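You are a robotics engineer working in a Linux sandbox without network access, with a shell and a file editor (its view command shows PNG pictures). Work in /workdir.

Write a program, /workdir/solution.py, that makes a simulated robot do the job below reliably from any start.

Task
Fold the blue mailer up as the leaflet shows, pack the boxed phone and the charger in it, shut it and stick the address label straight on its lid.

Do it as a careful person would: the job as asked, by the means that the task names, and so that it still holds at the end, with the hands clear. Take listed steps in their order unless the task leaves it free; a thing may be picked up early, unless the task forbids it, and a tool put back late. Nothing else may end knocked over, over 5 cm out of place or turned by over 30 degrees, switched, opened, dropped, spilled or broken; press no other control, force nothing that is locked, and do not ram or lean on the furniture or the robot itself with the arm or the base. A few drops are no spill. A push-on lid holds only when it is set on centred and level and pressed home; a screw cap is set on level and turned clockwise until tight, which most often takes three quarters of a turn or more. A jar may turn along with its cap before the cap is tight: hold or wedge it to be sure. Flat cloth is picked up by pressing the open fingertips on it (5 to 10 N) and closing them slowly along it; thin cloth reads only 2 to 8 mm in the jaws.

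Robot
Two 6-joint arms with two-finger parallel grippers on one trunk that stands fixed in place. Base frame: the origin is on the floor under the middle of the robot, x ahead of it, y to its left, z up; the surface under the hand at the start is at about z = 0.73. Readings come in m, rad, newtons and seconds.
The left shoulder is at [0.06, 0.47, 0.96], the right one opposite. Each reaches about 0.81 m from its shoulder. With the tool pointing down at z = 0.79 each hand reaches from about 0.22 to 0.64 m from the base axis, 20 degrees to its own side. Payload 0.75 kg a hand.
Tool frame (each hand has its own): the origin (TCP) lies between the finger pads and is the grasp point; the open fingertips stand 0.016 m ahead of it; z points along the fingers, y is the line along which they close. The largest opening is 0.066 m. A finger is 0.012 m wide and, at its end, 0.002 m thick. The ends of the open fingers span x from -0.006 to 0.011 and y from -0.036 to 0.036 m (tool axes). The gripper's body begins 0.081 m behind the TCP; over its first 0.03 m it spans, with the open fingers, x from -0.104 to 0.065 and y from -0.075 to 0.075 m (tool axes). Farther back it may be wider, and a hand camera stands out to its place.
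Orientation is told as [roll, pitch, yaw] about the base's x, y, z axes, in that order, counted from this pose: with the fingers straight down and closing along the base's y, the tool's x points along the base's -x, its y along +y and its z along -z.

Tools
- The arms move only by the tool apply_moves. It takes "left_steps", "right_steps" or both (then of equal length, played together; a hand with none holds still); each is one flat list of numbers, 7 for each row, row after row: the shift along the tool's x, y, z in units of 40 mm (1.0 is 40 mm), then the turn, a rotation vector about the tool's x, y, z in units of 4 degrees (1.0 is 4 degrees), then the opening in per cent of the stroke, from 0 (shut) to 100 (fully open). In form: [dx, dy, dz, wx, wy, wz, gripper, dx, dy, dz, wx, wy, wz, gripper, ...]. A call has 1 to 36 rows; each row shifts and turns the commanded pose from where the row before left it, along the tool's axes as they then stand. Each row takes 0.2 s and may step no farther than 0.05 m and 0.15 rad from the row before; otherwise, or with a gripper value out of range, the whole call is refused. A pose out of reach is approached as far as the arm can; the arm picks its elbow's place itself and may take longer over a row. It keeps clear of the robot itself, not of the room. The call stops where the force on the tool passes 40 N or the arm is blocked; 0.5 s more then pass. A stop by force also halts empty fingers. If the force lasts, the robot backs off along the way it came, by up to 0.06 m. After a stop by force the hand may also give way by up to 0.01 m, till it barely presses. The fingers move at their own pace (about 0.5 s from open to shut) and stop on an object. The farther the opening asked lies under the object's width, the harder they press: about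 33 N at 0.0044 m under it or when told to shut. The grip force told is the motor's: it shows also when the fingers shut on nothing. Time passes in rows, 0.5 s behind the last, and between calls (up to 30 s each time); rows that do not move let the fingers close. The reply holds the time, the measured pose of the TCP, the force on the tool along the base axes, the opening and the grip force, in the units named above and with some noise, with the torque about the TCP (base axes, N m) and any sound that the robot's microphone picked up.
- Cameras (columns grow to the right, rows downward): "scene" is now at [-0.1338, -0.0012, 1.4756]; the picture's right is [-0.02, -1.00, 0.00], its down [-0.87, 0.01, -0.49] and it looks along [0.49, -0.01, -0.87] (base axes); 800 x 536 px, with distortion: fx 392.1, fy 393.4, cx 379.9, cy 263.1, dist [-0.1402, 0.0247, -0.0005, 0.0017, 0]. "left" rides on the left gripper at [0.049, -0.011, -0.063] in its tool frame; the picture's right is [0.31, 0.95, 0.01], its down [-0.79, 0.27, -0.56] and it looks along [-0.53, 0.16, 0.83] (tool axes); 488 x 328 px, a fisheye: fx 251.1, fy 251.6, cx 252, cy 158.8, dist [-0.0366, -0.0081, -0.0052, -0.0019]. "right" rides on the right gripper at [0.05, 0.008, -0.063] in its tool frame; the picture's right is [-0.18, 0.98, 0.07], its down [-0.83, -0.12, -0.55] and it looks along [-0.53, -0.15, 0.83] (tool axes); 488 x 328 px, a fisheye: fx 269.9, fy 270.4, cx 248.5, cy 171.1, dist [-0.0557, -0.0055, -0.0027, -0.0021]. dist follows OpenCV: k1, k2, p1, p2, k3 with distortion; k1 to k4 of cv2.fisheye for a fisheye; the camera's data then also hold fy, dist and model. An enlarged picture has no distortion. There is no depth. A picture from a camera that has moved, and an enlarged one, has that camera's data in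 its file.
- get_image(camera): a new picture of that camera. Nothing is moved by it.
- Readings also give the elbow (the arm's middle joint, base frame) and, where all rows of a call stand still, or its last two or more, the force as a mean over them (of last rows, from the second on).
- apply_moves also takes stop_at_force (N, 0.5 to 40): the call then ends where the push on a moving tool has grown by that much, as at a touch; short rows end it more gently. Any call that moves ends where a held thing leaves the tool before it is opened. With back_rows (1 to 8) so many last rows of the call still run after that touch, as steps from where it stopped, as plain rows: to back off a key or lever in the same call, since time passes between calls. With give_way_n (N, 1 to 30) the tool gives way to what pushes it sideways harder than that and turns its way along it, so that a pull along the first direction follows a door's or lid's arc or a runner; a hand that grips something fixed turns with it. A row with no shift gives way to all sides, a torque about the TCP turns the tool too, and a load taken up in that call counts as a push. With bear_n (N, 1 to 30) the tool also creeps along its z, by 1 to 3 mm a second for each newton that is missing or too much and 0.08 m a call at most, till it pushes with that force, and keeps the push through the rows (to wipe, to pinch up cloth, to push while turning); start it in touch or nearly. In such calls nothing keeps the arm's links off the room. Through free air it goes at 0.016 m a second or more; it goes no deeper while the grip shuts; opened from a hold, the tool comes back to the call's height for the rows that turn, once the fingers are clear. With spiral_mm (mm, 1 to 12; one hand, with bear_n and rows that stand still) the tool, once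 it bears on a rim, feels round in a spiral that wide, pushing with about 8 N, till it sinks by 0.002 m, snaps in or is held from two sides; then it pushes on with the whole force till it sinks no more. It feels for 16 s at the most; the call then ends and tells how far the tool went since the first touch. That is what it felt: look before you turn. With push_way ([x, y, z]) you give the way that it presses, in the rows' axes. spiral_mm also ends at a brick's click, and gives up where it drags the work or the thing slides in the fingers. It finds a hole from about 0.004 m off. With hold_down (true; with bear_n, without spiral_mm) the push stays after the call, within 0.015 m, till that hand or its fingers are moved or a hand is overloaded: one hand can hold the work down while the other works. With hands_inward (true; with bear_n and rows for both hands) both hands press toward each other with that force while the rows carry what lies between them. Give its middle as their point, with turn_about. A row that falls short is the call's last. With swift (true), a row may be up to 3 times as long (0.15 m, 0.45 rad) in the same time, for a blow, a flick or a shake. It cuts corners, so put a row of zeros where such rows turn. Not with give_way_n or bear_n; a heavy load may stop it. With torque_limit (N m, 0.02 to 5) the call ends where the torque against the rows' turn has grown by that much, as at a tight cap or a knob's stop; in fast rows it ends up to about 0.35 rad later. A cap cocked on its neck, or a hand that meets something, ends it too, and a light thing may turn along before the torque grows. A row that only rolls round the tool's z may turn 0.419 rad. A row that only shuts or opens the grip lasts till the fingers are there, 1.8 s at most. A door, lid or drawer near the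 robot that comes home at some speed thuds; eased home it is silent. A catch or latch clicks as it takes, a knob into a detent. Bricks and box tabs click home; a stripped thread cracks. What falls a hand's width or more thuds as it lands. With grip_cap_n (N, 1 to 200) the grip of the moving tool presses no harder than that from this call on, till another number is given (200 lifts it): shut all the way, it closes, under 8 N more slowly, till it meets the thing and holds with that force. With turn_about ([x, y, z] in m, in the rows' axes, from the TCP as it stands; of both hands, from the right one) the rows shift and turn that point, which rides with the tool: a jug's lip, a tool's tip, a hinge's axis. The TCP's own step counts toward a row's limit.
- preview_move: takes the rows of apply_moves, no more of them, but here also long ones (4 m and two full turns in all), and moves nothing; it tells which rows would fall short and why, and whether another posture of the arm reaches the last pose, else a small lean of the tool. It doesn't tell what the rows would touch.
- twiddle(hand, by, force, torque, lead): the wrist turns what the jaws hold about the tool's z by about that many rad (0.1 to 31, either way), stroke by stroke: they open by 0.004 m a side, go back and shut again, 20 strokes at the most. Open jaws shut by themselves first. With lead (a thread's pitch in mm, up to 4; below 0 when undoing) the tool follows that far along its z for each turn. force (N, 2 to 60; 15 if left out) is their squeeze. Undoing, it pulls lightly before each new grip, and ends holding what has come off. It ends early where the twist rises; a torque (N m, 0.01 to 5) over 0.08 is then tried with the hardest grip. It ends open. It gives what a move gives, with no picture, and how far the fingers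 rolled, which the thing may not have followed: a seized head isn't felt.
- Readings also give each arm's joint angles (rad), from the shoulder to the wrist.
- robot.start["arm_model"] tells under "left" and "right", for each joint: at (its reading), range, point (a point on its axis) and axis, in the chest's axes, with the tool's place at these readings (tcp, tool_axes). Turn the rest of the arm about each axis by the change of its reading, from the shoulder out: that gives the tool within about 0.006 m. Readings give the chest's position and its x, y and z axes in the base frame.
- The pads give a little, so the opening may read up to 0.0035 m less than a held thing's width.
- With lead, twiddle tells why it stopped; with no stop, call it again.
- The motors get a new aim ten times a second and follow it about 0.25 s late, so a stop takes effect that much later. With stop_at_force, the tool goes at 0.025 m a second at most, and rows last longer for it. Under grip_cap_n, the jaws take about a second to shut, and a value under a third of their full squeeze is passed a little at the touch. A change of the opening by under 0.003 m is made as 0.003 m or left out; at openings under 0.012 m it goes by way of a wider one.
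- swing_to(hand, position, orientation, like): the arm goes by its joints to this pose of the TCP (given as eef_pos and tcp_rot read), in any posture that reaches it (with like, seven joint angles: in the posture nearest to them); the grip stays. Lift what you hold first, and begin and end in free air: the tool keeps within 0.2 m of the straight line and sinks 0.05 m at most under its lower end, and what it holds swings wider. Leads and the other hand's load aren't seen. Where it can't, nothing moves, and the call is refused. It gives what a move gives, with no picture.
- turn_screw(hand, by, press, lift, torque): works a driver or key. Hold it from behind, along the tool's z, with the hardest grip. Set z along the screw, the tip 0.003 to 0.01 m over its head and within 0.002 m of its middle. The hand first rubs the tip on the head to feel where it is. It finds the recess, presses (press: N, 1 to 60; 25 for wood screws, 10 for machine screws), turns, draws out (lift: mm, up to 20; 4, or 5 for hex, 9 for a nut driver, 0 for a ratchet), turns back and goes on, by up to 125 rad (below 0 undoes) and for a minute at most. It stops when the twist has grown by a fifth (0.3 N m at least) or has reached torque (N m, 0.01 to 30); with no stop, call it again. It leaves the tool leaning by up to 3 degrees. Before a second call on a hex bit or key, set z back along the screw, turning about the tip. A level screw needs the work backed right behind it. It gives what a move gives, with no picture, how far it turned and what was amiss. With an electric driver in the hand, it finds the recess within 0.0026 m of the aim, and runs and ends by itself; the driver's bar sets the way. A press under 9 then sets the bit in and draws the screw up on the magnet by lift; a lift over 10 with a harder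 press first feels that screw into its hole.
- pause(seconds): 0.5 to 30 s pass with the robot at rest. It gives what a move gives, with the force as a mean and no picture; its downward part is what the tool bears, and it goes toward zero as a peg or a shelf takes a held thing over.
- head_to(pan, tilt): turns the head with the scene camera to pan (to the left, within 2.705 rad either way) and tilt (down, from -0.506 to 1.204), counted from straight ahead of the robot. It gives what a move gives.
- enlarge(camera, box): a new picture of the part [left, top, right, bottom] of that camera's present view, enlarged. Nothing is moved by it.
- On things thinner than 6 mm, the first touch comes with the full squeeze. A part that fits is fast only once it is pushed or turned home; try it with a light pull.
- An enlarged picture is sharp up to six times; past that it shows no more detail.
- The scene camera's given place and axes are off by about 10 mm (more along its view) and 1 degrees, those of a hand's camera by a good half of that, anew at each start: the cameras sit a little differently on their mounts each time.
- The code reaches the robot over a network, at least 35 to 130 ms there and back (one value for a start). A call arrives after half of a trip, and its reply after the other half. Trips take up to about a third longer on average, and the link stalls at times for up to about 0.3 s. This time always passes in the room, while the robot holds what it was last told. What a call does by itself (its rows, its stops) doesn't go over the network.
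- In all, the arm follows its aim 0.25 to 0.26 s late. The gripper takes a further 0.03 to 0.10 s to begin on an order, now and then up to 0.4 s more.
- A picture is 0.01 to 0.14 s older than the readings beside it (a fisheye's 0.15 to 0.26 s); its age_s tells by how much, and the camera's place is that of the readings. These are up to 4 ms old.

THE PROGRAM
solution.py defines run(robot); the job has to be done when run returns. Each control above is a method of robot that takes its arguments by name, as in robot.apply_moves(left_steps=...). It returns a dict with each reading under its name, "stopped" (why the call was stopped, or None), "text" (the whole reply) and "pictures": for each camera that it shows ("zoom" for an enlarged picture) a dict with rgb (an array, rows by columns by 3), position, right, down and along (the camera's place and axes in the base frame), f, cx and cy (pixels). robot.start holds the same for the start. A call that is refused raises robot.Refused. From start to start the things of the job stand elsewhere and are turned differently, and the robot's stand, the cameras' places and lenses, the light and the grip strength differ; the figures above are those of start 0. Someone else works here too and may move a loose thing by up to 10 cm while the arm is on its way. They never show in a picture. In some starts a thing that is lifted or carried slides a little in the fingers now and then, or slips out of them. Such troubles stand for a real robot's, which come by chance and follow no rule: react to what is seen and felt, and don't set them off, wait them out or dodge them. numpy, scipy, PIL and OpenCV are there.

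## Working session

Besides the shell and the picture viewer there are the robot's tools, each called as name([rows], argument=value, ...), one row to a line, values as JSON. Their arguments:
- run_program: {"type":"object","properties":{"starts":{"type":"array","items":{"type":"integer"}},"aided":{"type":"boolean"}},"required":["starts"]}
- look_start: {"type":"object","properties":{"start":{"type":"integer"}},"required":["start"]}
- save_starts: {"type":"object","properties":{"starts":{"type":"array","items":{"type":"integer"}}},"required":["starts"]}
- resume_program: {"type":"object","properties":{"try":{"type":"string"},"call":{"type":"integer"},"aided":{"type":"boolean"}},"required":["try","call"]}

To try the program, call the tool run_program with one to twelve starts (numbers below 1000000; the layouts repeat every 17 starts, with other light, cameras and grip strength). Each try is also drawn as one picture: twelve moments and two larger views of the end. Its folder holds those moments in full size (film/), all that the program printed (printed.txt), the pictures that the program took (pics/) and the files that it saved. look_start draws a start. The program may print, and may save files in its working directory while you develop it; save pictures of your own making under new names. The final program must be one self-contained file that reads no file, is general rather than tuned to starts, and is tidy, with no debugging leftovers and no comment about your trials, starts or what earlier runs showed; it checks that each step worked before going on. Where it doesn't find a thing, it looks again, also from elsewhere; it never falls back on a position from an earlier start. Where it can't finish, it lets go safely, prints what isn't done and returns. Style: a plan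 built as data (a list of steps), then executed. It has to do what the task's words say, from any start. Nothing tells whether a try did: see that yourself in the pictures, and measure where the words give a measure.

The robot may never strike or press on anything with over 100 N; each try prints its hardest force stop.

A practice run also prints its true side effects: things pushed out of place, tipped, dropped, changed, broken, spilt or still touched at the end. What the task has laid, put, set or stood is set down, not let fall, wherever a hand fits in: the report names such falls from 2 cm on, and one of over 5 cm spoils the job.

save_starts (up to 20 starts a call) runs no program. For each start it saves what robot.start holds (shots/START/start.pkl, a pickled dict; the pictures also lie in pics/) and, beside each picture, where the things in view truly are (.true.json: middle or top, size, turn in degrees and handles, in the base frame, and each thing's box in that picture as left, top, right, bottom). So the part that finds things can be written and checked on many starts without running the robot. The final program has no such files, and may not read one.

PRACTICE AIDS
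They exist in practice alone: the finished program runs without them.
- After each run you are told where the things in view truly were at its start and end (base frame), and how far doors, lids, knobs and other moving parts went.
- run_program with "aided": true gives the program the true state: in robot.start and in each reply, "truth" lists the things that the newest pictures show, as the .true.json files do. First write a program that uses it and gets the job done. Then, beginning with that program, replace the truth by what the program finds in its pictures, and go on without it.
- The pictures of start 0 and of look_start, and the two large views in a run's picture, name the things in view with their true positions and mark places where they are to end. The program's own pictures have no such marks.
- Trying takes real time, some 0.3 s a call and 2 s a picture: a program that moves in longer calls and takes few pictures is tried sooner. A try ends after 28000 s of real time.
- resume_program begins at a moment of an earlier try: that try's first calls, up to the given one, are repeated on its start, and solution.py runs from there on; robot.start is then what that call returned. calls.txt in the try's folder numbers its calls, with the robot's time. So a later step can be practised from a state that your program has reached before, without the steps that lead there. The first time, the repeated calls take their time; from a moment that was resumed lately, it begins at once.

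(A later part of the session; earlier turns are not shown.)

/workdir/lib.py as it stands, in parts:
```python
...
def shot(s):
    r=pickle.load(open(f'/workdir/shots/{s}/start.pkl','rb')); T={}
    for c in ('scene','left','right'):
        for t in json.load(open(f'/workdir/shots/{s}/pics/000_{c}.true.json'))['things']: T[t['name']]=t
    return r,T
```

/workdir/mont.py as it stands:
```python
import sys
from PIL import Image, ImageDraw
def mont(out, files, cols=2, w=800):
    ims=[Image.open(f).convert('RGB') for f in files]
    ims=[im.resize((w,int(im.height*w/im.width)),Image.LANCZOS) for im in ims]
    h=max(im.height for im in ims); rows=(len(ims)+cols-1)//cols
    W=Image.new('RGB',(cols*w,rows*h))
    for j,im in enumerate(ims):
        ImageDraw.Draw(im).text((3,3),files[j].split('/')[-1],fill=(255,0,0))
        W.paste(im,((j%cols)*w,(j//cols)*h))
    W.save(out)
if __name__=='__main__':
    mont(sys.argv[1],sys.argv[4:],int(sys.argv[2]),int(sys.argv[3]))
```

```bash
cd /workdir && cat exp/dev.py exp/cal.py exp/e17.py exp/e18.py exp/e19.py
```

```text
import pickle, sys, os, copy, traceback
np.set_printoptions(suppress=True, linewidth=220, precision=1)
SHORT={'front wall':'FW','back wall':'BW','lid':'LID','tuck flap':'TF'}
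for _s in HANDS:
    for _a,_b in (('front ear','fe'),('back ear','be'),('outer wall','ow'),('wall top','wt'),('inner wall','iw'),('lid wing','wg')): SHORT[_s+' '+_a]=_s[0].upper()+_b
class Spy:
    def __init__(s,robot): s.r=robot; s.start=robot.start; s.Refused=robot.Refused; s.n=0; s.truth={}; s.fresh={}; s.note(robot.start)
    def note(s,r):
        for t in r.get('truth') or []: s.truth[t['name']]=t; s.fresh[t['name']]=t
        f=s.fresh; m=f.get('blue mailer'); P='blue mailer '
        if m and r.get('truth'):
            X=rot_z(np.radians(m['yaw']+90))[:,0]
            for par,ch,sg in (('back wall','back ear',1),('front wall','front ear',-1),('lid','lid wing',1)):
                for h in HANDS:
                    c=f.get(P+h+' '+ch)
                    if c and P+par not in f and (par!='lid' or P+'back wall' in f):
                        a=np.array(c['axis'])*SIDE[h]; a=np.degrees(np.arctan2(sg*a[2],a@X)); a=(a+90)%360-90
                        f[P+par]={'now':a-(f[P+'back wall']['now'] if par=='lid' else 0)}
    def __getattr__(s,name):
        def f(**k):
            s.n+=1
            if name not in('get_image','enlarge'): s.fresh={}
            r=getattr(s.r,name)(**k); s.note(r)
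            if r.get('stopped'): print('   STOP',s.n,r['stopped'][:400])
            for line in r['text'].split('\n'):
                key=line.split(':')[0]
                if name not in('get_image','enlarge') and not key.startswith(('left_','right_','left joints','right joints','chest','head pan','stopped','stops so')) and key!='t': print('   TEXT',s.n,line[:200])
            return r
        return f
def angles(spy):
    out=[]
    for n,t in spy.fresh.items():
        if 'now' in t and n.startswith('blue mailer'): out.append((list(SHORT).index(n[12:]) if n[12:] in SHORT else 3,'%s %.0f'%(SHORT.get(n[12:],n[12:]),t['now']+0.01)))
    m=spy.fresh.get('blue mailer')
    return ' '.join(o for _,o in sorted(out))+(' | %s y%.0f t%s'%(m['centre'],m['yaw']+90,m['tilt']) if m else '')
def report(body,B,tag,hands=HANDS):
    s=''
    for h in hands:
        W=body.where(h); G=body.arms[h].goal.T; tip=apply(inv(B)@W,[0,0,TIP])*1000
        s+=' %s tip%s e%s F%s'%(h[0].upper(),tip,tip-apply(inv(B)@G,[0,0,TIP])*1000,np.round(np.array(body.reply[h+'_force'])@B[:3,:3]).astype(int))
    print('#%d'%body.robot.n,tag,s,angles(body.robot))
class _P(pickle.Pickler):
    def persistent_id(s,o):
        if isinstance(o,type) and globals().get(o.__name__) is o and o.__module__==Spy.__module__: return o.__name__
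class _U(pickle.Unpickler):
    def persistent_load(s,n): return globals()[n]
def dump(o,path):
    with open(path,'wb') as f: _P(f).dump(o)
def load(path): return _U(open(path,'rb')).load()
def checkpoint(body,name,extra):
    r=body.robot; body.robot=None; dump((body,extra,r.n,r.truth),'ck_%s.pkl'%name); body.robot=r; print('CHECKPOINT',name,'call',r.n,'t',body.reply['t'])
def restore(spy,path):
    body,extra,spy.n,spy.truth=load('/workdir/runs/'+path); body.robot=spy
    for a in body.arms.values():
        if isinstance(a.goal,np.ndarray): a.goal=Aim(a.goal); a.strain=np.zeros(6)
    return body,extra
def run(robot):
    sys.stdout=open('out.txt','w',buffering=1)
    try: main(Spy(robot))
    except Exception: traceback.print_exc(file=sys.stdout)
def tp(B,tip,R,at=(0,0,TIP),F=(0,0,0),g=None):
    return Aim(B@pose(R,np.array(tip)/1000-R@np.array(at)),B[:3,:3]@np.array(F,float),at,g)
def zoom(body,B,centre=(0.04,0,0.04),half=0.24):
    u=body.wide.project(apply(B,centre)); w=half*body.wide.f[0]/0.87
    return body.look('scene',[u[0]-w,u[1]-w*.67,u[0]+w,u[1]+w*.67])
def ang(body,*names):
    inv_={v:k for k,v in SHORT.items()}; f=body.robot.fresh
    return '/'.join(('%.0f'%(f['blue mailer '+inv_[n]]['now']+0.01) if 'blue mailer '+inv_[n] in f else '?') for n in names)
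def rep(body,B,h,tag,*names):
    a=body.arms[h]; f=apply(inv(B)@body.where(h),a.goal.at)*1000; F=np.array(body.reply[h+'_force'])@B[:3,:3]; m=body.robot.fresh.get('blue mailer')
    print('#%d %s %s e%s F%s q5 %.1f g%.1f %s'%(body.robot.n,tag,np.round(f).astype(int),f-apply(inv(B)@a.goal.T,a.goal.at)*1000,np.round(F).astype(int),body.joints(h)[4],body.reply[h+'_grip_width']*1000,ang(body,*names)),'%s y%.0f t%s'%(m['centre'],m['yaw']+90,m['tilt']) if m else '')
LONG={'front':'front wall','back':'back wall','lid':'lid','flap':'tuck flap'}
for _s in HANDS:
    for _a,_b in (('front ear','front ear'),('back ear','back ear'),('outer','outer wall'),('top','wall top'),('inner','inner wall'),('wing','lid wing')): LONG[_s+' '+_a]=_s+' '+_b
def true_box(job):
    f=job.body.robot.fresh; P=[]
    for n,l in LONG.items():
        t=f.get('blue mailer '+l)
        if t: job.angles[n]=t['now']
    for n in ('front','back','left outer','right outer'):
        t=f.get('blue mailer '+LONG[n])
        if t and 'pivot' in t: P.append((PANELS[n][1],t['pivot']))
    m=f.get('blue mailer')
    if m:
        P.append((np.zeros(3),m['centre'])); yaw=np.radians(m['yaw']+90); a,b=map(np.array,zip(*P))
        x=least_squares(lambda x:np.r_[(apply(flat_pose(x[0],x[1],0,x[2]),a)-b)[:,:2].ravel(),(x[2]-yaw)*0.057],[0.3,0,yaw]).x
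        job.box=flat_pose(x[0],x[1],job.box[2,3],x[2])
def note(job,h,tag,*names): rep(job.body,job.box,h,tag,*names)
def save(job,name): b=job.body; job.body=None; checkpoint(b,name,job); job.body=b
def resume(robot,path):
    body,job=restore(robot,path)
    if isinstance(job,np.ndarray): B=job; job=Job(body); job.box=B
    job.body=body; return job
def spot(panel,p,**a):
    T=panel_pose(panel,{k.replace('_',' '):v for k,v in a.items()}); return 1000*apply(T,mm(*p)),T[:3,2]
def see(job): zoom(job.body,job.box); true_box(job)
def startup(robot):
    body=Body(robot)
    for h in HANDS: body.swing(h,pose(DOWN,(0.3,0.36*SIDE[h],0.98)))
    body.call('head_to',pan=0,tilt=0.95)
    body.wide=v=body.look('scene'); B,sc=find_blank(v,0.73)
    v=zoom(body,B,(0.06,0,0),0.29); S=[(v,match_blank(v,B))]; B,e=calibrate(body,S,B)
    C=pose(p=B[:3,3])
    for p,az,tilt,spin in [((50,150,170),0,10,180),((70,150,110),0,25,180),((20,170,100),90,5,140),((40,140,130),180,25,100),((80,150,90),0,0,80),((40,150,120),180,25,30),((0,140,100),30,30,90),((0,130,120),100,15,200)]:
        body.move({h:tp(C,np.array(p)*[1,SIDE[h],1],lean(az*SIDE[h],tilt,spin*SIDE[h])) for h in HANDS},step=0.03,rest=2)
        for h in HANDS:
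            body.arms[h].learn_lag(body.reply); v=body.look(h); m=match_blank(v,B)
            if m is not None: S.append((v,m))
    B,e=calibrate(body,S,B); print(len(S),B[:3,3]*1000,np.degrees(yaw_of(B)),e)
    body.move({h:tp(B,(0,170*SIDE[h],120),lean(0,0,150*SIDE[h])) for h in HANDS},step=0.03); report(body,B,'ready')
    checkpoint(body,'cal',B)
    return body,B
def see(job): zoom(job.body,job.box); true_box(job)
def main(robot):
    job=resume(robot,'018_start8/ck_cal.pkl'); body=job.body
    h='left'; o='right'; job.watch=N=('Lwg','LID','BW'); job.touch=['wing','lid','outer']
    job.drag(flat_pose(0.315,0.01,job.box[2,3],0.05)); job.go(o,job.at(o,(0,170,100),lean(90,10,200))); true_box(job)
    job.go(h,job.at(h,(120,140,100),lean(180,15,0)))
    job.prise(h,(166,131.8),90,30,0,28); note(job,h,'free',*N); see(job)
    job.hold(o,-10,55,lean(90,15,250),20)
    R=lean(90,45,0); x=176
    job.go(h,job.at(h,(x,150,60),R,36,-1),job.at(h,(x,142,9),R,36,-1)); job.go(h,job.at(h,(x,136,3),R,36,-1),job.at(h,(x,120,3),R,36,-1),step=8); note(job,h,'under',*N)
    job.go(h,job.at(h,(x,104,16),R,30,-1),job.on_wing(h,40),step=6,rest=3); note(job,h,'pinch',*N)
    job.go(h,*[job.on_wing(h,w,a,6) for a,w in ((15,40),(30,35),(45,20),(60,10),(75,0))],step=12); note(job,h,75,*N)
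    job.let_go(o,(-20,30,60)); job.go(o,job.at(o,(-20,230,120),lean(0,0,150)))
    job.go(h,*[job.on_wing(h,w,a,l) for a,w,l in ((90,-10,6),(102,-10,6),(85,0,0),(70,5,0),(55,12,0))],step=15); note(job,h,55,*N)
    job.angles.update(back=51,lid=0)
    job.go(h,job.on_wing(h,12,55,0,40),job.on_wing(h,12,55,0,40,45)); job.go(h,job.at(h,(30,200,110),lean(0,0,90)))
    see(job); report(body,job.box,'half')
    job.drag(flat_pose(0.375,0,job.box[2,3],0))
    job.both(lambda h:job.at(h,(-20,170,110),lean(80,15,90)),lambda h:job.at(h,(-30,170,110),lean(80,15,260))); see(job); report(body,job.box,'dragged'); save(job,'fwd')
    job.watch=N=('FW','BW'); job.touch=['front']; y=40
    job.prise(h,(-110,y),180,-10,270,37,3.5); note(job,h,'free',*N); true_box(job); save(job,'fp')
    job.hold(o,15,15,lean(90,30,270),22,40); note(job,o,'hold',*N)
    def R(a): return turn(EY,-3)@lean(90,np.interp(a,[30,100],[10,25]),270)
    job.go(h,job.at(h,(-113,y,30),R(0),66,1));job.go(h,job.at(h,(-113,y,3),R(0),66,1),step=10); note(job,h,'bite',*N)
    for a,g in ((20,66),(35,66),(50,55),(65,45),(80,35),(95,30),(110,30),(125,30),(138,30),(143,30)):
        job.angles['front']=a
        if a<90: p,n=spot('front',(-110,y,0),front=a); p=p-15*EZ; F=6*n+[4*n[2],0,-2*n[0]*n[2]]
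        else: p,n=spot('front',(-95,y,0),front=a); F=8*n
        job.go(h,job.at(h,p,R(a),g,1,F),step=6); note(job,h,a,*N)
    zoom(body,job.box)
    body.call('pause',seconds=14)
    job.angles['front']=85
    job.go(h,*[job.at(h,spot('front',(-95,y,0),front=a)[0],R(a),30,1) for a in (125,105,85,70)],step=10)
    job.let_go(h); note(job,h,'free',*N); see(job); save(job,'fw')
def main(robot):
    job=resume(robot,'026_start8/ck_fp.pkl'); body=job.body; job.angles.update(back=36,front=13)
    h='left'; o='right'; N=('FW','BW'); y=42
    job.hold(o,32,12,lean(90,30,270),22,28); note(job,o,'hold',*N)
    def R(a): return turn(EY,-3)@lean(90,np.interp(a,[30,100],[10,25]),270)
    job.go(h,job.at(h,(-113,y,30),R(0),66,1));job.go(h,job.at(h,(-113,y,3),R(0),66,1),step=10); note(job,h,'bite',*N)
    def A(a):
        g=np.interp(a,[35,95],[66,30])
        if a<90: p,n=spot('front',(-110,y,0),front=a); p=p-15*EZ; F=6*n+[3*n[2],0,-2*n[0]*n[2]]
        else: p,n=spot('front',(-95,y,0),front=a); F=8*n
        return job.at(h,p,R(a),g,1,F)
    job.go(h,*[A(a) for a in (20,35,50,65,80,95,110)],step=6); note(job,h,110,*N)
    for a in (125,135,142,148):
        job.angles['front']=a; job.go(h,A(a),step=6); note(job,h,a,*N,'Lfe')
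    zoom(body,job.box)
    body.call('pause',seconds=14)
    job.angles['front']=85
    job.go(h,*[job.at(h,spot('front',(-95,y,0),front=a)[0],R(a),30,1) for a in (125,105,85,75)],step=10)
    job.let_go(h,(0,30,60)); note(job,h,'free',*N); job.let_go(o,(0,20,70)); job.hold(o,-22,55,lean(90,15,250),20,via=(0,0,75)); see(job); save(job,'fw')
    N=('Lwg','LID','BW','FW'); job.touch=['wing']
    job.go(h,job.at(h,(40,190,120),lean(0,0,180)),job.at(h,(100,190,120),lean(60,20,0)),job.on_wing(h,22,36,0,44,50))
    def W(g): return job.at(h,1000*apply(panel_pose('left wing',{'back':36,'left wing':8}),mm(176,110,1.5)),panel_pose('left wing',{'back':36,'left wing':25})[:3,:3]@lean(90,90,0),g)
    job.go(h,W(44),step=15); job.go(h,job.on_wing(h,25,36),rest=3,step=3); note(job,h,'pinch',*N)
    job.go(h,*[job.on_wing(h,w,a,6) for a,w in ((45,20),(60,10),(75,0),(83,0))],step=12); note(job,h,88,*N); job.angles['back']=83
    job.let_go(o,(-10,30,80)); job.go(o,job.at(o,(-20,230,120),lean(0,0,150)))
    for a,w in ((100,-5),(115,-10),(130,-15),(142,-18),(147,-18)):
        job.angles['back']=min(a,141); job.angles['left wing']=w
        job.go(h,job.on_wing(h,w,a,8),step=10); note(job,h,a,*N)
    zoom(body,job.box); body.call('pause',seconds=25); job.angles['back']=85
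    job.go(h,*[job.on_wing(h,w,a,l) for a,w,l in ((135,-15,4),(120,-10,3),(105,-5,2),(87,0,1))],step=15); note(job,h,a,*N)
    job.go(h,job.on_wing(h,0,87,1,40),job.on_wing(h,0,87,1,40,50)); job.go(h,job.at(h,(30,220,110),lean(60,20,0)))
    see(job); report(body,job.box,'up'); note(job,h,'up',*N); save(job,'up')
    body.call('pause',seconds=30); see(job); note(job,h,'later',*N)
def ear(job,h,wall,hold=3):
    name='left %s ear'%wall; N=(h[0].upper()+wall[0]+'e','FW','BW'); job.touch=[h+' '+wall+' ear']
    back=wall=='back'; w=job.angles['back'] if back else 90
    def A(a,F=3,off=0,up=0):
        T=panel_pose(name,{wall:w,name:a})
        if back: l=[np.interp(a,[0,45,75,95,120,160],v) for v in ([5,0,-4,-12,-16,-25],[50,44,32,12,6,5])]
        else: l=[np.interp(a,[0,90,160],v) for v in ([-3,-11,-3],[12,10,12])]
        R=lean(np.degrees(np.arctan2(l[1],l[0])),np.hypot(*l),np.interp(a,[0,60],[220,240]) if back else 240)
        C=np.array([(x,y,z) for z,ws,t in((0,6,2),(-14,11,6.5)) for x in(-ws,ws) for y in (-t,t)])@R.T
        n=T[:3,2]; p=1000*apply(T,mm((1 if back else -1)*86,124,0))-n*((C@n).max()+off)-R[:,2]*up
        return job.at(h,p,R,0,0,F*n)
    job.go(h,A(0,0,9,45),A(0,0,9),step=20); note(job,h,'at',*N)
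    for a in (30,70,110,145,168):
        job.angles[h+' '+wall+' ear']=a
        job.go(h,A(a-20),A(a),step=8); note(job,h,a,*N)
        if a in(70,168) and back: zoom(job.body,job.box)
    job.body.call('pause',seconds=hold); job.angles[h+' '+wall+' ear']=90
    job.go(h,A(145,0),A(120,0),A(95,0),A(85,0,3),A(90,0,8,45),step=12); note(job,h,'free',*N)
def park(job,h,spin): job.go(h,job.at(h,(-20,190,130),lean(80,15,spin)))
def main(robot):
    job=resume(robot,'027_start8/ck_up.pkl'); body=job.body; job.angles.update(back=81.4,front=85,lid=4); job.touch=['flap']
    h='left'; o='right'
    park(job,o,0); park(job,h,240)
    job.clamp_flap(o,70); note(job,o,'clamp','BW','LID'); true_box(job)
    ear(job,h,'back'); park(job,h,240); job.touch=['flap','front']
    job.go(o,job.on_flap(o,75,press=10)); job.unclamp(o); park(job,o,0); park(job,o,260); see(job)
    job.clamp(o); true_box(job); ear(job,h,'front'); park(job,h,260); job.touch=['front']; job.unclamp(o); park(job,o,240); see(job)
    h,o=o,h
    job.clamp(o); true_box(job); ear(job,h,'front'); park(job,h,240); job.touch=['flap','front']; job.unclamp(o); park(job,o,240); park(job,o,0); see(job)
    job.clamp_flap(o,70); note(job,o,'clamp','BW','LID'); true_box(job)
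    ear(job,h,'back'); park(job,h,180); job.touch=['flap']; job.angles['back']=88; job.go(o,job.on_flap(o,88,press=14),step=10)
    see(job); report(body,job.box,'ears'); save(job,'ears')
```

```bash
cd /workdir && cat dry.py exp/geo.py lib.py build.sh last.sh; ls runs; ls runs/029_start8 runs/029_start8/pics
```

```text
"""offline kinematic dry run: python3 dry.py exp/eN.py ; prints min clearances per go()/move call"""
exec(open('/workdir/lib.py').read()); exec(open('/workdir/exp/geo.py').read())
import itertools, functools
def dense(P,n=5):
    H=ConvexHull(P); E={tuple(sorted(e)) for s in H.simplices for e in itertools.combinations(s,2)}
    return np.vstack([P]+[P[a]+(P[b]-P[a])*np.linspace(0,1,2+int(np.linalg.norm(P[b]-P[a])/0.006))[1:-1,None] for a,b in E]),np.unique(np.round(H.equations,6),axis=0)
@functools.lru_cache(None)
def parts(o,h): return {k:dense(v) for k,v in hand_parts(o/1000,h).items()}
PAN={n:dense(np.vstack([np.c_[c,c[:,0]*0+z] for z in (0,CARD)])) for n,(_,_,_,c) in PANELS.items()}
def gap(A,TA,B,TB):
    X=inv(TB)@TA
    a=(apply(X,A[0])@B[1][:,:3].T+B[1][:,3]).max(1).min(); b=(apply(inv(X),B[0])@A[1][:,:3].T+A[1][:,3]).max(1).min()
    return min(a,b)*1000
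PLAT=dense(np.array([(x,y,z) for x in(0.1,0.19) for y in(-.5,.5) for z in(.7,.833)]))
def clear(job,st,moving):
    out={}
    def put(k,g,what):
        if k not in out or g<out[k][0]: out[k]=(g,what)
    for h in moving:
        T,o=st[h]; o2=[k for k in HANDS if k!=h][0]
        for n,P in parts(round(o*1000),h).items():
            put('plat',gap(P,T,PLAT,np.eye(4)),h[0]+n)
            if n[0]!='f': put('table',(apply(T,P[0])[:,2].min()-job.box[2,3])*1000,h[0]+n)
            for m,Q in parts(round(st[o2][1]*1000),o2).items(): put('hands',gap(P,T,Q,st[o2][0]),h[0]+n+'/'+m)
            for m,Q in PAN.items():
                if n[0]=='f' and (m=='floor' or any(k in m for k in getattr(job,'touch',()))): continue
                put('fing' if n[0]=='f' else 'body',gap(P,T,Q,job.box@panel_pose(m,job.angles)),h[0]+n+'/'+m)
    return out
class Dry:
    Refused=Exception
    def __init__(s): s.n=0; s.truth={}; s.fresh={}; s.start={}
JOB=[None]; ROWS=[]; SNAPS=[]
_cf=Arm.command_for
def cf(self,goal):
    r=_cf(self,goal); ROWS.append((self.hand,self.q.copy(),{h:(a.goal.T,a.opening) for h,a in JOB[0].body.arms.items()})); return r
Arm.command_for=cf
def call(self,name,**k):
    self.robot.n+=1; r=dict(self.reply); r['stopped']=None
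    r['t']+=k.get('seconds',0)+0.5+0.2*len(k.get('left_steps',k.get('right_steps',[])))/7
    for h,a in self.arms.items():
        q=a.q-a.offsets; T=forward(h,q)[0]; r[h+'_eef_pos']=T[:3,3]; r[h+'_tcp_rot']=Rotation.from_matrix(T[:3,:3]@DOWN).as_euler('xyz'); r[h+'_joint angles']=np.insert(q,2,0); r[h+'_grip_width']=max(a.opening,0.002)
    self.reply=r; return r
Body.call=call
_mv=Body.move
def mv(self,paths,*a,**k):
    ROWS.clear(); r=_mv(self,paths,*a,**k); best={}
    for h,q,st in ROWS[::-3]:
        for key,v in clear(JOB[0],st,[h]).items():
            if key not in best or v[0]<best[key][0]: best[key]=v
    Q=np.array([q for _,q,_ in ROWS]); f=sys._getframe(1)
    while f.f_code.co_name in('go','both'): f=f.f_back
    w=' '.join('%s %.0f(%s)'%(k,*v) for k,v in best.items() if v[0]<(3 if k=='fing' else 12))
    if Q[:,4].min()<0.35: w+=' q5 %.2f'%Q[:,4].min()
    if Q[:,2].min()<0.6: w+=' q3 %.2f'%Q[:,2].min()
    if abs(Q[:,5]).max()>2.8: w+=' q6 %.2f'%abs(Q[:,5]).max()
    if Q[:,4].max()>2.05: w+=' q5 %.2f'%Q[:,4].max()
    if w: print('  %s:%d %s'%(f.f_code.co_name,f.f_lineno,'+'.join(h[0] for h in paths)),w)
    return r
Body.move=mv
_res=resume
def resume(robot,path):
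    JOB[0]=_res(robot,path); return JOB[0]
def note(*a): pass
def report(*a): pass
def save(job,name):
    print('t',job.body.reply['t'])
def zoom(body,*a,**k):
    job=JOB[0]; it=solids(job.box,job.angles,{h:(a.goal.T,a.opening) for h,a in body.arms.items()}); c=apply(job.box,[0,0,.07])
    SNAPS.append(np.vstack([draw(it,apply(job.box,e),c,(360,260),800) for e in ([-.8,.05,.45],[-.1,.9,.3])]))
if __name__=='__main__':
    for f in sys.argv[1:]: exec(compile(open(f).read(),f,'exec'))
    try: main(Dry())
    except Trouble as e: print("TROUBLE",e,[(f.name,f.lineno) for f in traceback.extract_tb(e.__traceback__)][1:3])
    finally:
        if SNAPS: cv2.imwrite('/workdir/pics/dry.png',np.hstack(SNAPS[-4:])[...,::-1])
def hand_parts(o,h='left'):
    def box(x,y,z): return np.array([(a,b,c) for a in x for b in y for c in z],float)
    o=o*500; P={}
    for s in (1,-1):
        P['finger%+d'%s]=np.vstack([box((-4,8),(o,o+2),(16,)),box((-28,28),(o,o+22),(-44,-81))])*[1,s,1]
    P['cam']=box((38,70),(-30*SIDE[h],0),(-86,-58)); P['rail']=np.vstack([box((-24,24),(-75,75),(-105,-81)),box((-35,35),(-20,20),(-111,-81))]); P['d405']=box((-104,-35),(-22,22),(-125,-85)); P['motor']=box((-30,30),(-35,35),(-220,-111))
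    return {k:v/1000 for k,v in P.items()}
from scipy.spatial import ConvexHull
def draw(items,eye,target,size=(520,400),f=1500):
    """items: (points, colour) convex solids"""
    z=unit(np.array(target)-eye); x=unit(np.cross(z,EZ)); C=inv(pose(np.column_stack([x,np.cross(z,x),z]),eye))
    im=np.full((size[1],size[0],3),235,np.uint8); zb=np.zeros(size[::-1]); V,U=np.mgrid[:size[1],:size[0]]
    for P,col in items:
        P=apply(C,P); H=ConvexHull(P); uv=P[:,:2]/P[:,2:]*f+np.array(size)/2
        for s,e in zip(H.simplices,H.equations):
            if e[3]<=0: continue
            m=cv2.fillConvexPoly(np.zeros(size[::-1],np.uint8),np.round(uv[s]).astype(np.int32),1)>0
            w=-(e[0]*(U[m]-size[0]/2)/f+e[1]*(V[m]-size[1]/2)/f+e[2])/e[3]; w=np.minimum(w,1/P[s,2].min()); k=w>zb[m]; vv,uu=V[m][k],U[m][k]
            zb[vv,uu]=w[k]; im[vv,uu]=np.array(col)*(0.55+0.45*max(0,e[:3]@unit([-.4,-.7,-.6])))
    return im
def solids(B,angles,hands):
    it=[]
    for n,(_,_,_,c) in PANELS.items(): it.append((apply(B@panel_pose(n,angles),np.vstack([np.c_[c,c[:,0]*0+z] for z in (0,CARD)])),(90,140,240)))
    for h,(T,o) in hands.items(): it+=[(apply(T,P),(230,120,110) if h=='left' else (120,200,120)) for P in hand_parts(o,h).values()]
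    return it
import glob,pickle,json,sys
for _f in sorted(glob.glob('/workdir/src/*.py')): exec(compile(open(_f).read(),_f,'exec'))
exec(open('/workdir/exp/dev.py').read())
def shot(s):
    r=pickle.load(open(f'/workdir/shots/{s}/start.pkl','rb')); T={}
    for c in ('scene','left','right'):
        for t in json.load(open(f'/workdir/shots/{s}/pics/000_{c}.true.json'))['things']: T[t['name']]=t
    return r,T
#!/bin/bash
cd /workdir; cat src/*.py exp/dev.py "$@" > solution.py; python3 -m py_compile solution.py
#!/bin/bash
cd /workdir; d=$(ls -dt runs/* | head -1); echo $d; cat $d/out.txt | cut -c1-${1:-230}
002_start4
003_start4
003_start8
004_start4
005_start8
006_start8
007_start8
008_start8
009_start8
010_start8
011_start8
012_start8
013_start8
014_start8
015_start8
016_start8
017_start10
017_start13
017_start8
018_start8
019_start8
020_start8
021_start8
022_start8
023_start8
024_start8
025_start8
026_start8
027_start8
028_start8
029_start8
runs/029_start8:
calls.txt
ck_ears.pkl
film
film.png
out.txt
pics
printed.txt
solution.py

runs/029_start8/pics:
141_zoom.json
141_zoom.png
152_zoom.json
152_zoom.png
157_zoom.json
157_zoom.png
169_zoom.json
169_zoom.png
185_zoom.json
185_zoom.png
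203_zoom.json
203_zoom.png
212_zoom.json
212_zoom.png
216_zoom.json
216_zoom.png
222_zoom.json
222_zoom.png
```

View /workdir/start0/pics/000_scene.png

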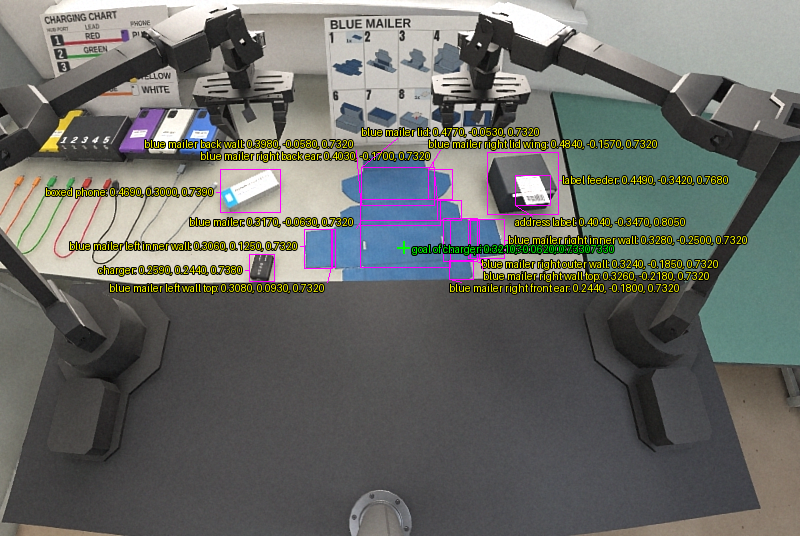

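```bash
cd /workdir && ls runs/027_start8/pics runs/028_start8/pics | grep png; cat runs/028_start8/out.txt | cut -c1-200; python3 mont.py pics/m.png 3 1500 $(ls runs/027_start8/pics/*zoom.png | tail -1) runs/028_start8/pics/*zoom.png
```

```text
104_zoom.png
113_zoom.png
130_zoom.png
138_zoom.png
141_zoom.png
140_zoom.png
147_zoom.png
152_zoom.png
158_zoom.png
162_zoom.png
167_zoom.png
173_zoom.png
177_zoom.png
#111 clamp [-53 -52  21] e[-0.5  0.2 -1.5] F[ 0  1 16] q5 0.5 g1.8 89/80 [0.37, 0.002, 0.728] y3 t0
#112 at [ 75 125  34] e[-1.1  1.4  1.2] F[-3  3  3] q5 0.6 g47.2 -1/89/80 [0.37, 0.002, 0.728] y3 t0
#114 20 [ 51 124  36] e[-2.4 -1.1  0.3] F[ 6 -1 -4] q5 0.6 g47.2 9/91/91 [0.37, 0.002, 0.73] y3 t1
#115 45 [ 39 120  40] e[1.  1.  1.1] F[ 7  0 -5] q5 0.5 g47.2 20/93/100 [0.369, 0.002, 0.731] y3 t3
#116 70 [ 37 115  43] e[9.2 7.4 2.7] F[ 5  7 -2] q5 0.4 g47.5 20/94/102 [0.368, 0.002, 0.732] y4 t4
#117 95 [ 34 109  42] e[11.1 10.8  0.7] F[ 1 16  3] q5 0.5 g45.4 43/90/100 [0.369, 0.0, 0.731] y3 t2
#119 120 [ 46 104  43] e[22.3 23.5  1.5] F[ 3 25  8] q5 0.7 g45.0 43/91/98 [0.373, -0.005, 0.73] y1 t1
#120 145 [63 97 43] e[28.2 32.4  3.2] F[ 4 25  8] q5 0.7 g44.6 40/90/96 [0.378, -0.01, 0.729] y-3 t0
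#121 160 [76 94 42] e[33.4 34.3  4.1] F[ 5 27 10] q5 0.7 g44.6 34/90/92 [0.381, -0.013, 0.728] y-5 t0
#122 168 [79 91 42] e[33.2 33.3  4.9] F[ 4 31 14] q5 0.7 g44.6 34/90/92 [0.382, -0.015, 0.728] y-6 t0
#125 free [ 16 121  84] e[0.2 0.1 0.6] F[ 3 -2 -3] q5 0.5 g44.6 20/91/83 [0.366, -0.004, 0.728] y4 t0
#126 at [-73 126  37] e[-1.4  2.4  0.6] F[-2  4  2] q5 0.5 g0.0 -5/91/83 [0.366, -0.004, 0.728] y4 t0
#128 20 [-44 126  37] e[1.9 1.8 0.8] F[-3  4  2] q5 0.5 g0.0 20/91/83 [0.367, -0.004, 0.728] y4 t0
#129 45 [-32 121  38] e[1.1 1.1 1.7] F[-4  5  3] q5 0.5 g0.0 36/91/83 [0.367, -0.004, 0.728] y4 t0
#130 70 [-24 114  38] e[-0.8  2.8  1.5] F[-3  6  2] q5 0.5 g0.0 52/91/83 [0.367, -0.004, 0.728] y4 t0
#131 95 [-18  99  39] e[-1.   0.6  3.3] F[-2  6  0] q5 0.5 g0.0 78/91/83 [0.367, -0.004, 0.728] y4 t0
#133 120 [-17  83  43] e[-0.7 -0.9  7. ] F[-3  8  5] q5 0.6 g0.0 104/91/72 [0.367, -0.004, 0.728] y4 t0
#134 145 [-24  67  40] e[-3.5 -2.9  4.1] F[-1  5  4] q5 0.7 g0.0 138/91/70 [0.367, -0.004, 0.728] y4 t0
#135 160 [-30  62  39] e[-3.4 -1.2  2.9] F[-2  5  4] q5 0.8 g0.0 156/91/70 [0.367, -0.004, 0.728] y4 t0
#136 168 [-33  59  38] e[-1.9 -0.5  2.3] F[-1  3  2] q5 0.7 g0.0 163/91/70 [0.367, -0.004, 0.728] y4 t0
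#139 free [-25 118  80] e[1.1 1.  1. ] F[ 3 -3 -2] q5 0.6 g0.0 93/91/70 [0.367, -0.003, 0.728] y4 t0
#141 ears  L tip[-23.7 188.7 103. ] e[1.6 1.5 3.7] F[ 3 -4 -3] R tip[-51.4 -53.7  18.4] e[-2.3 -4.8 -2.9] F[-2 -6 19] FW 91 BW 70 LID 3 Lfe 93 Low 1 Lwt 1 Liw 1 Lwg 44 Rfe -5 Rbe -1 Row 1 Rwt 0 | [0.3
CHECKPOINT ears call 141 t 321.1
```

View /workdir/pics/m.png

```text
read_image /workdir/pics/m.png failed: ret.returncode=1, ret.stderr=b'convert: the picture is 4500x3024 pixels; each side may be at most 4096\n'
```

```bash
cd /workdir && python3 mont.py pics/m.png 3 520 $(ls runs/027_start8/pics/*zoom.png | tail -1) $(ls runs/028_start8/pics/*zoom.png | sed -n '1p;2p;3p;6p;8p')
```

```text
(no output)
```

View /workdir/pics/m.png

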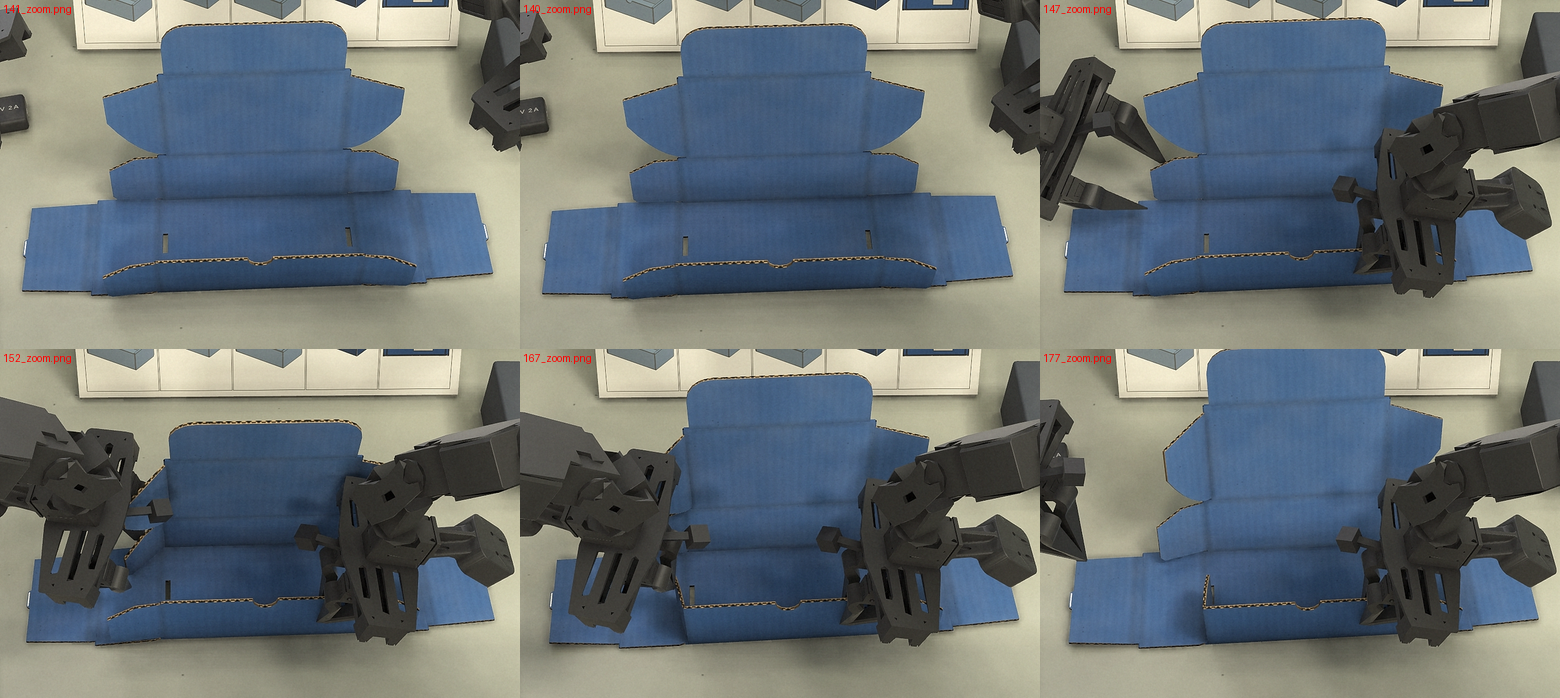

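View /workdir/pics/top.png

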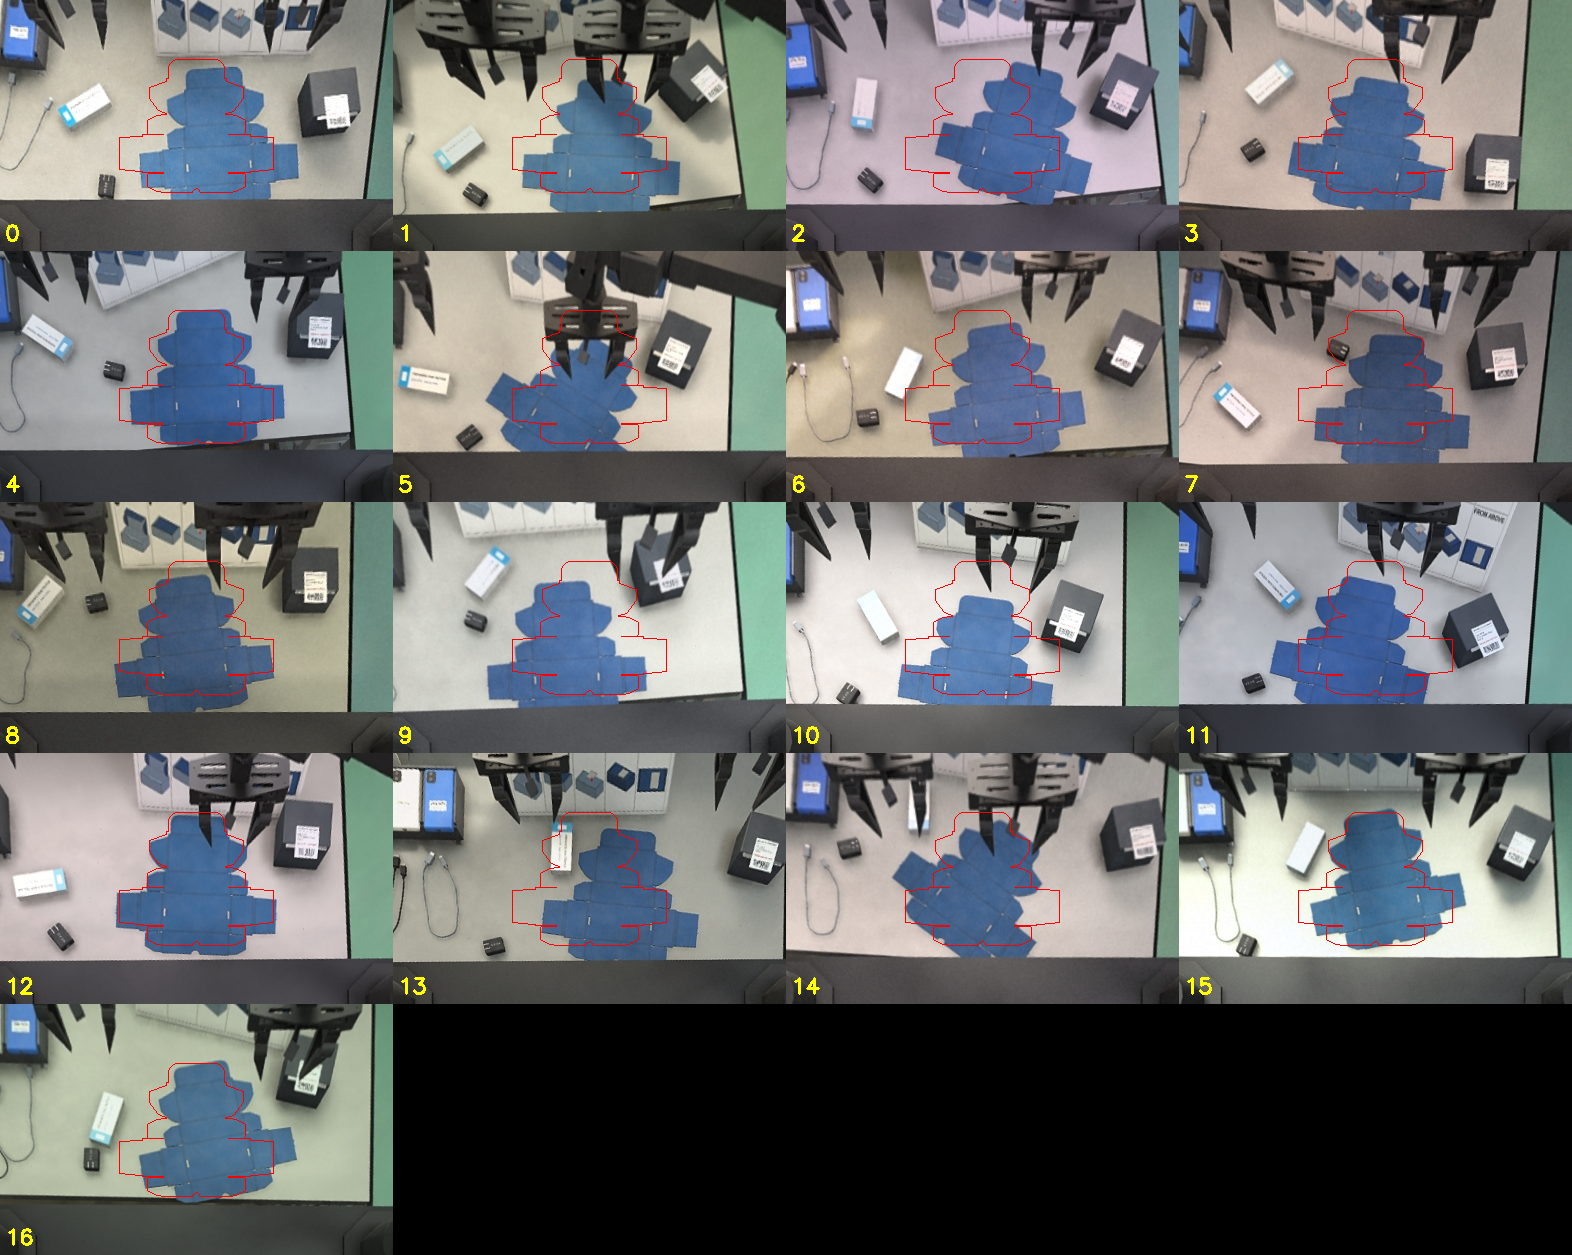

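```bash
cd /workdir && cat > /tmp/a.py <<'E'
exec(open('/workdir/lib.py').read())
for s in range(17):
    r,T=shot(s); o='%2d'%s
    for n in ('blue mailer','boxed phone','charger','label feeder'):
        t=T.get(n); o+='  %s(%4d %4d y%4d)'%(n.split()[-1][:2],t['centre'][0]*1000,t['centre'][1]*1000,t['yaw']+(90 if 'mail' in n else 0)) if t else '  --'
    print(o)
print(T['label feeder'],T['address label'],T['boxed phone'],T['charger'])
E
python3 /tmp/a.py
```

```text
 0  ma( 317  -63 y   3)  ph( 469  300 y -59)  ch( 259  244 y 174)  fe( 449 -342 y -83)
 1  ma( 324  -37 y  -4)  ph( 395  352 y -53)  ch( 270  309 y-124)  --
 2  ma( 351  -75 y -15)  ph( 492  336 y  -8)  ch( 286  322 y-132)  --
 3  ma( 335   25 y -10)  ph( 576  292 y 131)  ch( 388  339 y 124)  --
 4  ma( 355  -42 y   2)  ph( 532  398 y  56)  ch( 443  217 y-104)  --
 5  ma( 294   73 y -33)  ph( 418  439 y-101)  ch( 267  320 y 128)  --
 6  ma( 334  -61 y   8)  ph( 450  225 y 155)  ch( 332  326 y  97)  --
 7  ma( 326  -28 y  -4)  ph( 386  406 y-134)  ch( 543  123 y  65)  --
 8  ma( 338    2 y   7)  ph( 522  420 y -39)  ch( 520  267 y -76)  --
 9  ma( 308   54 y   1)  ph( 594  256 y 140)  ch( 467  295 y-113)  --
10  ma( 269   19 y  -7)  ph( 466  292 y-149)  ch( 249  375 y 146)  --
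11  ma( 313   65 y -12)  ph( 544  259 y  43)  ch( 281  327 y 111)  fe( 395 -267 y -66)
12  ma( 347  -18 y  -3)  ph( 420  395 y  99)  ch( 282  345 y-142)  --
13  ma( 332  -87 y  -6)  ph( 537   73 y 178)  ch( 268  262 y -77)  --
14  ma( 358   63 y -36)  ph( 635  186 y  -1)  ch( 524  381 y 104)  --
15  ma( 374  -41 y  12)  ph( 520  188 y -27)  ch( 252  354 y -23)  --
16  ma( 358  -77 y  11)  ph( 452  228 y -19)  ch( 345  270 y  -2)  --Traceback (most recent call last):
  File "/tmp/a.py", line 7, in <module>
    print(T['label feeder'],T['address label'],T['boxed phone'],T['charger'])
          ~^^^^^^^^^^^^^^^^
KeyError: 'label feeder'
```

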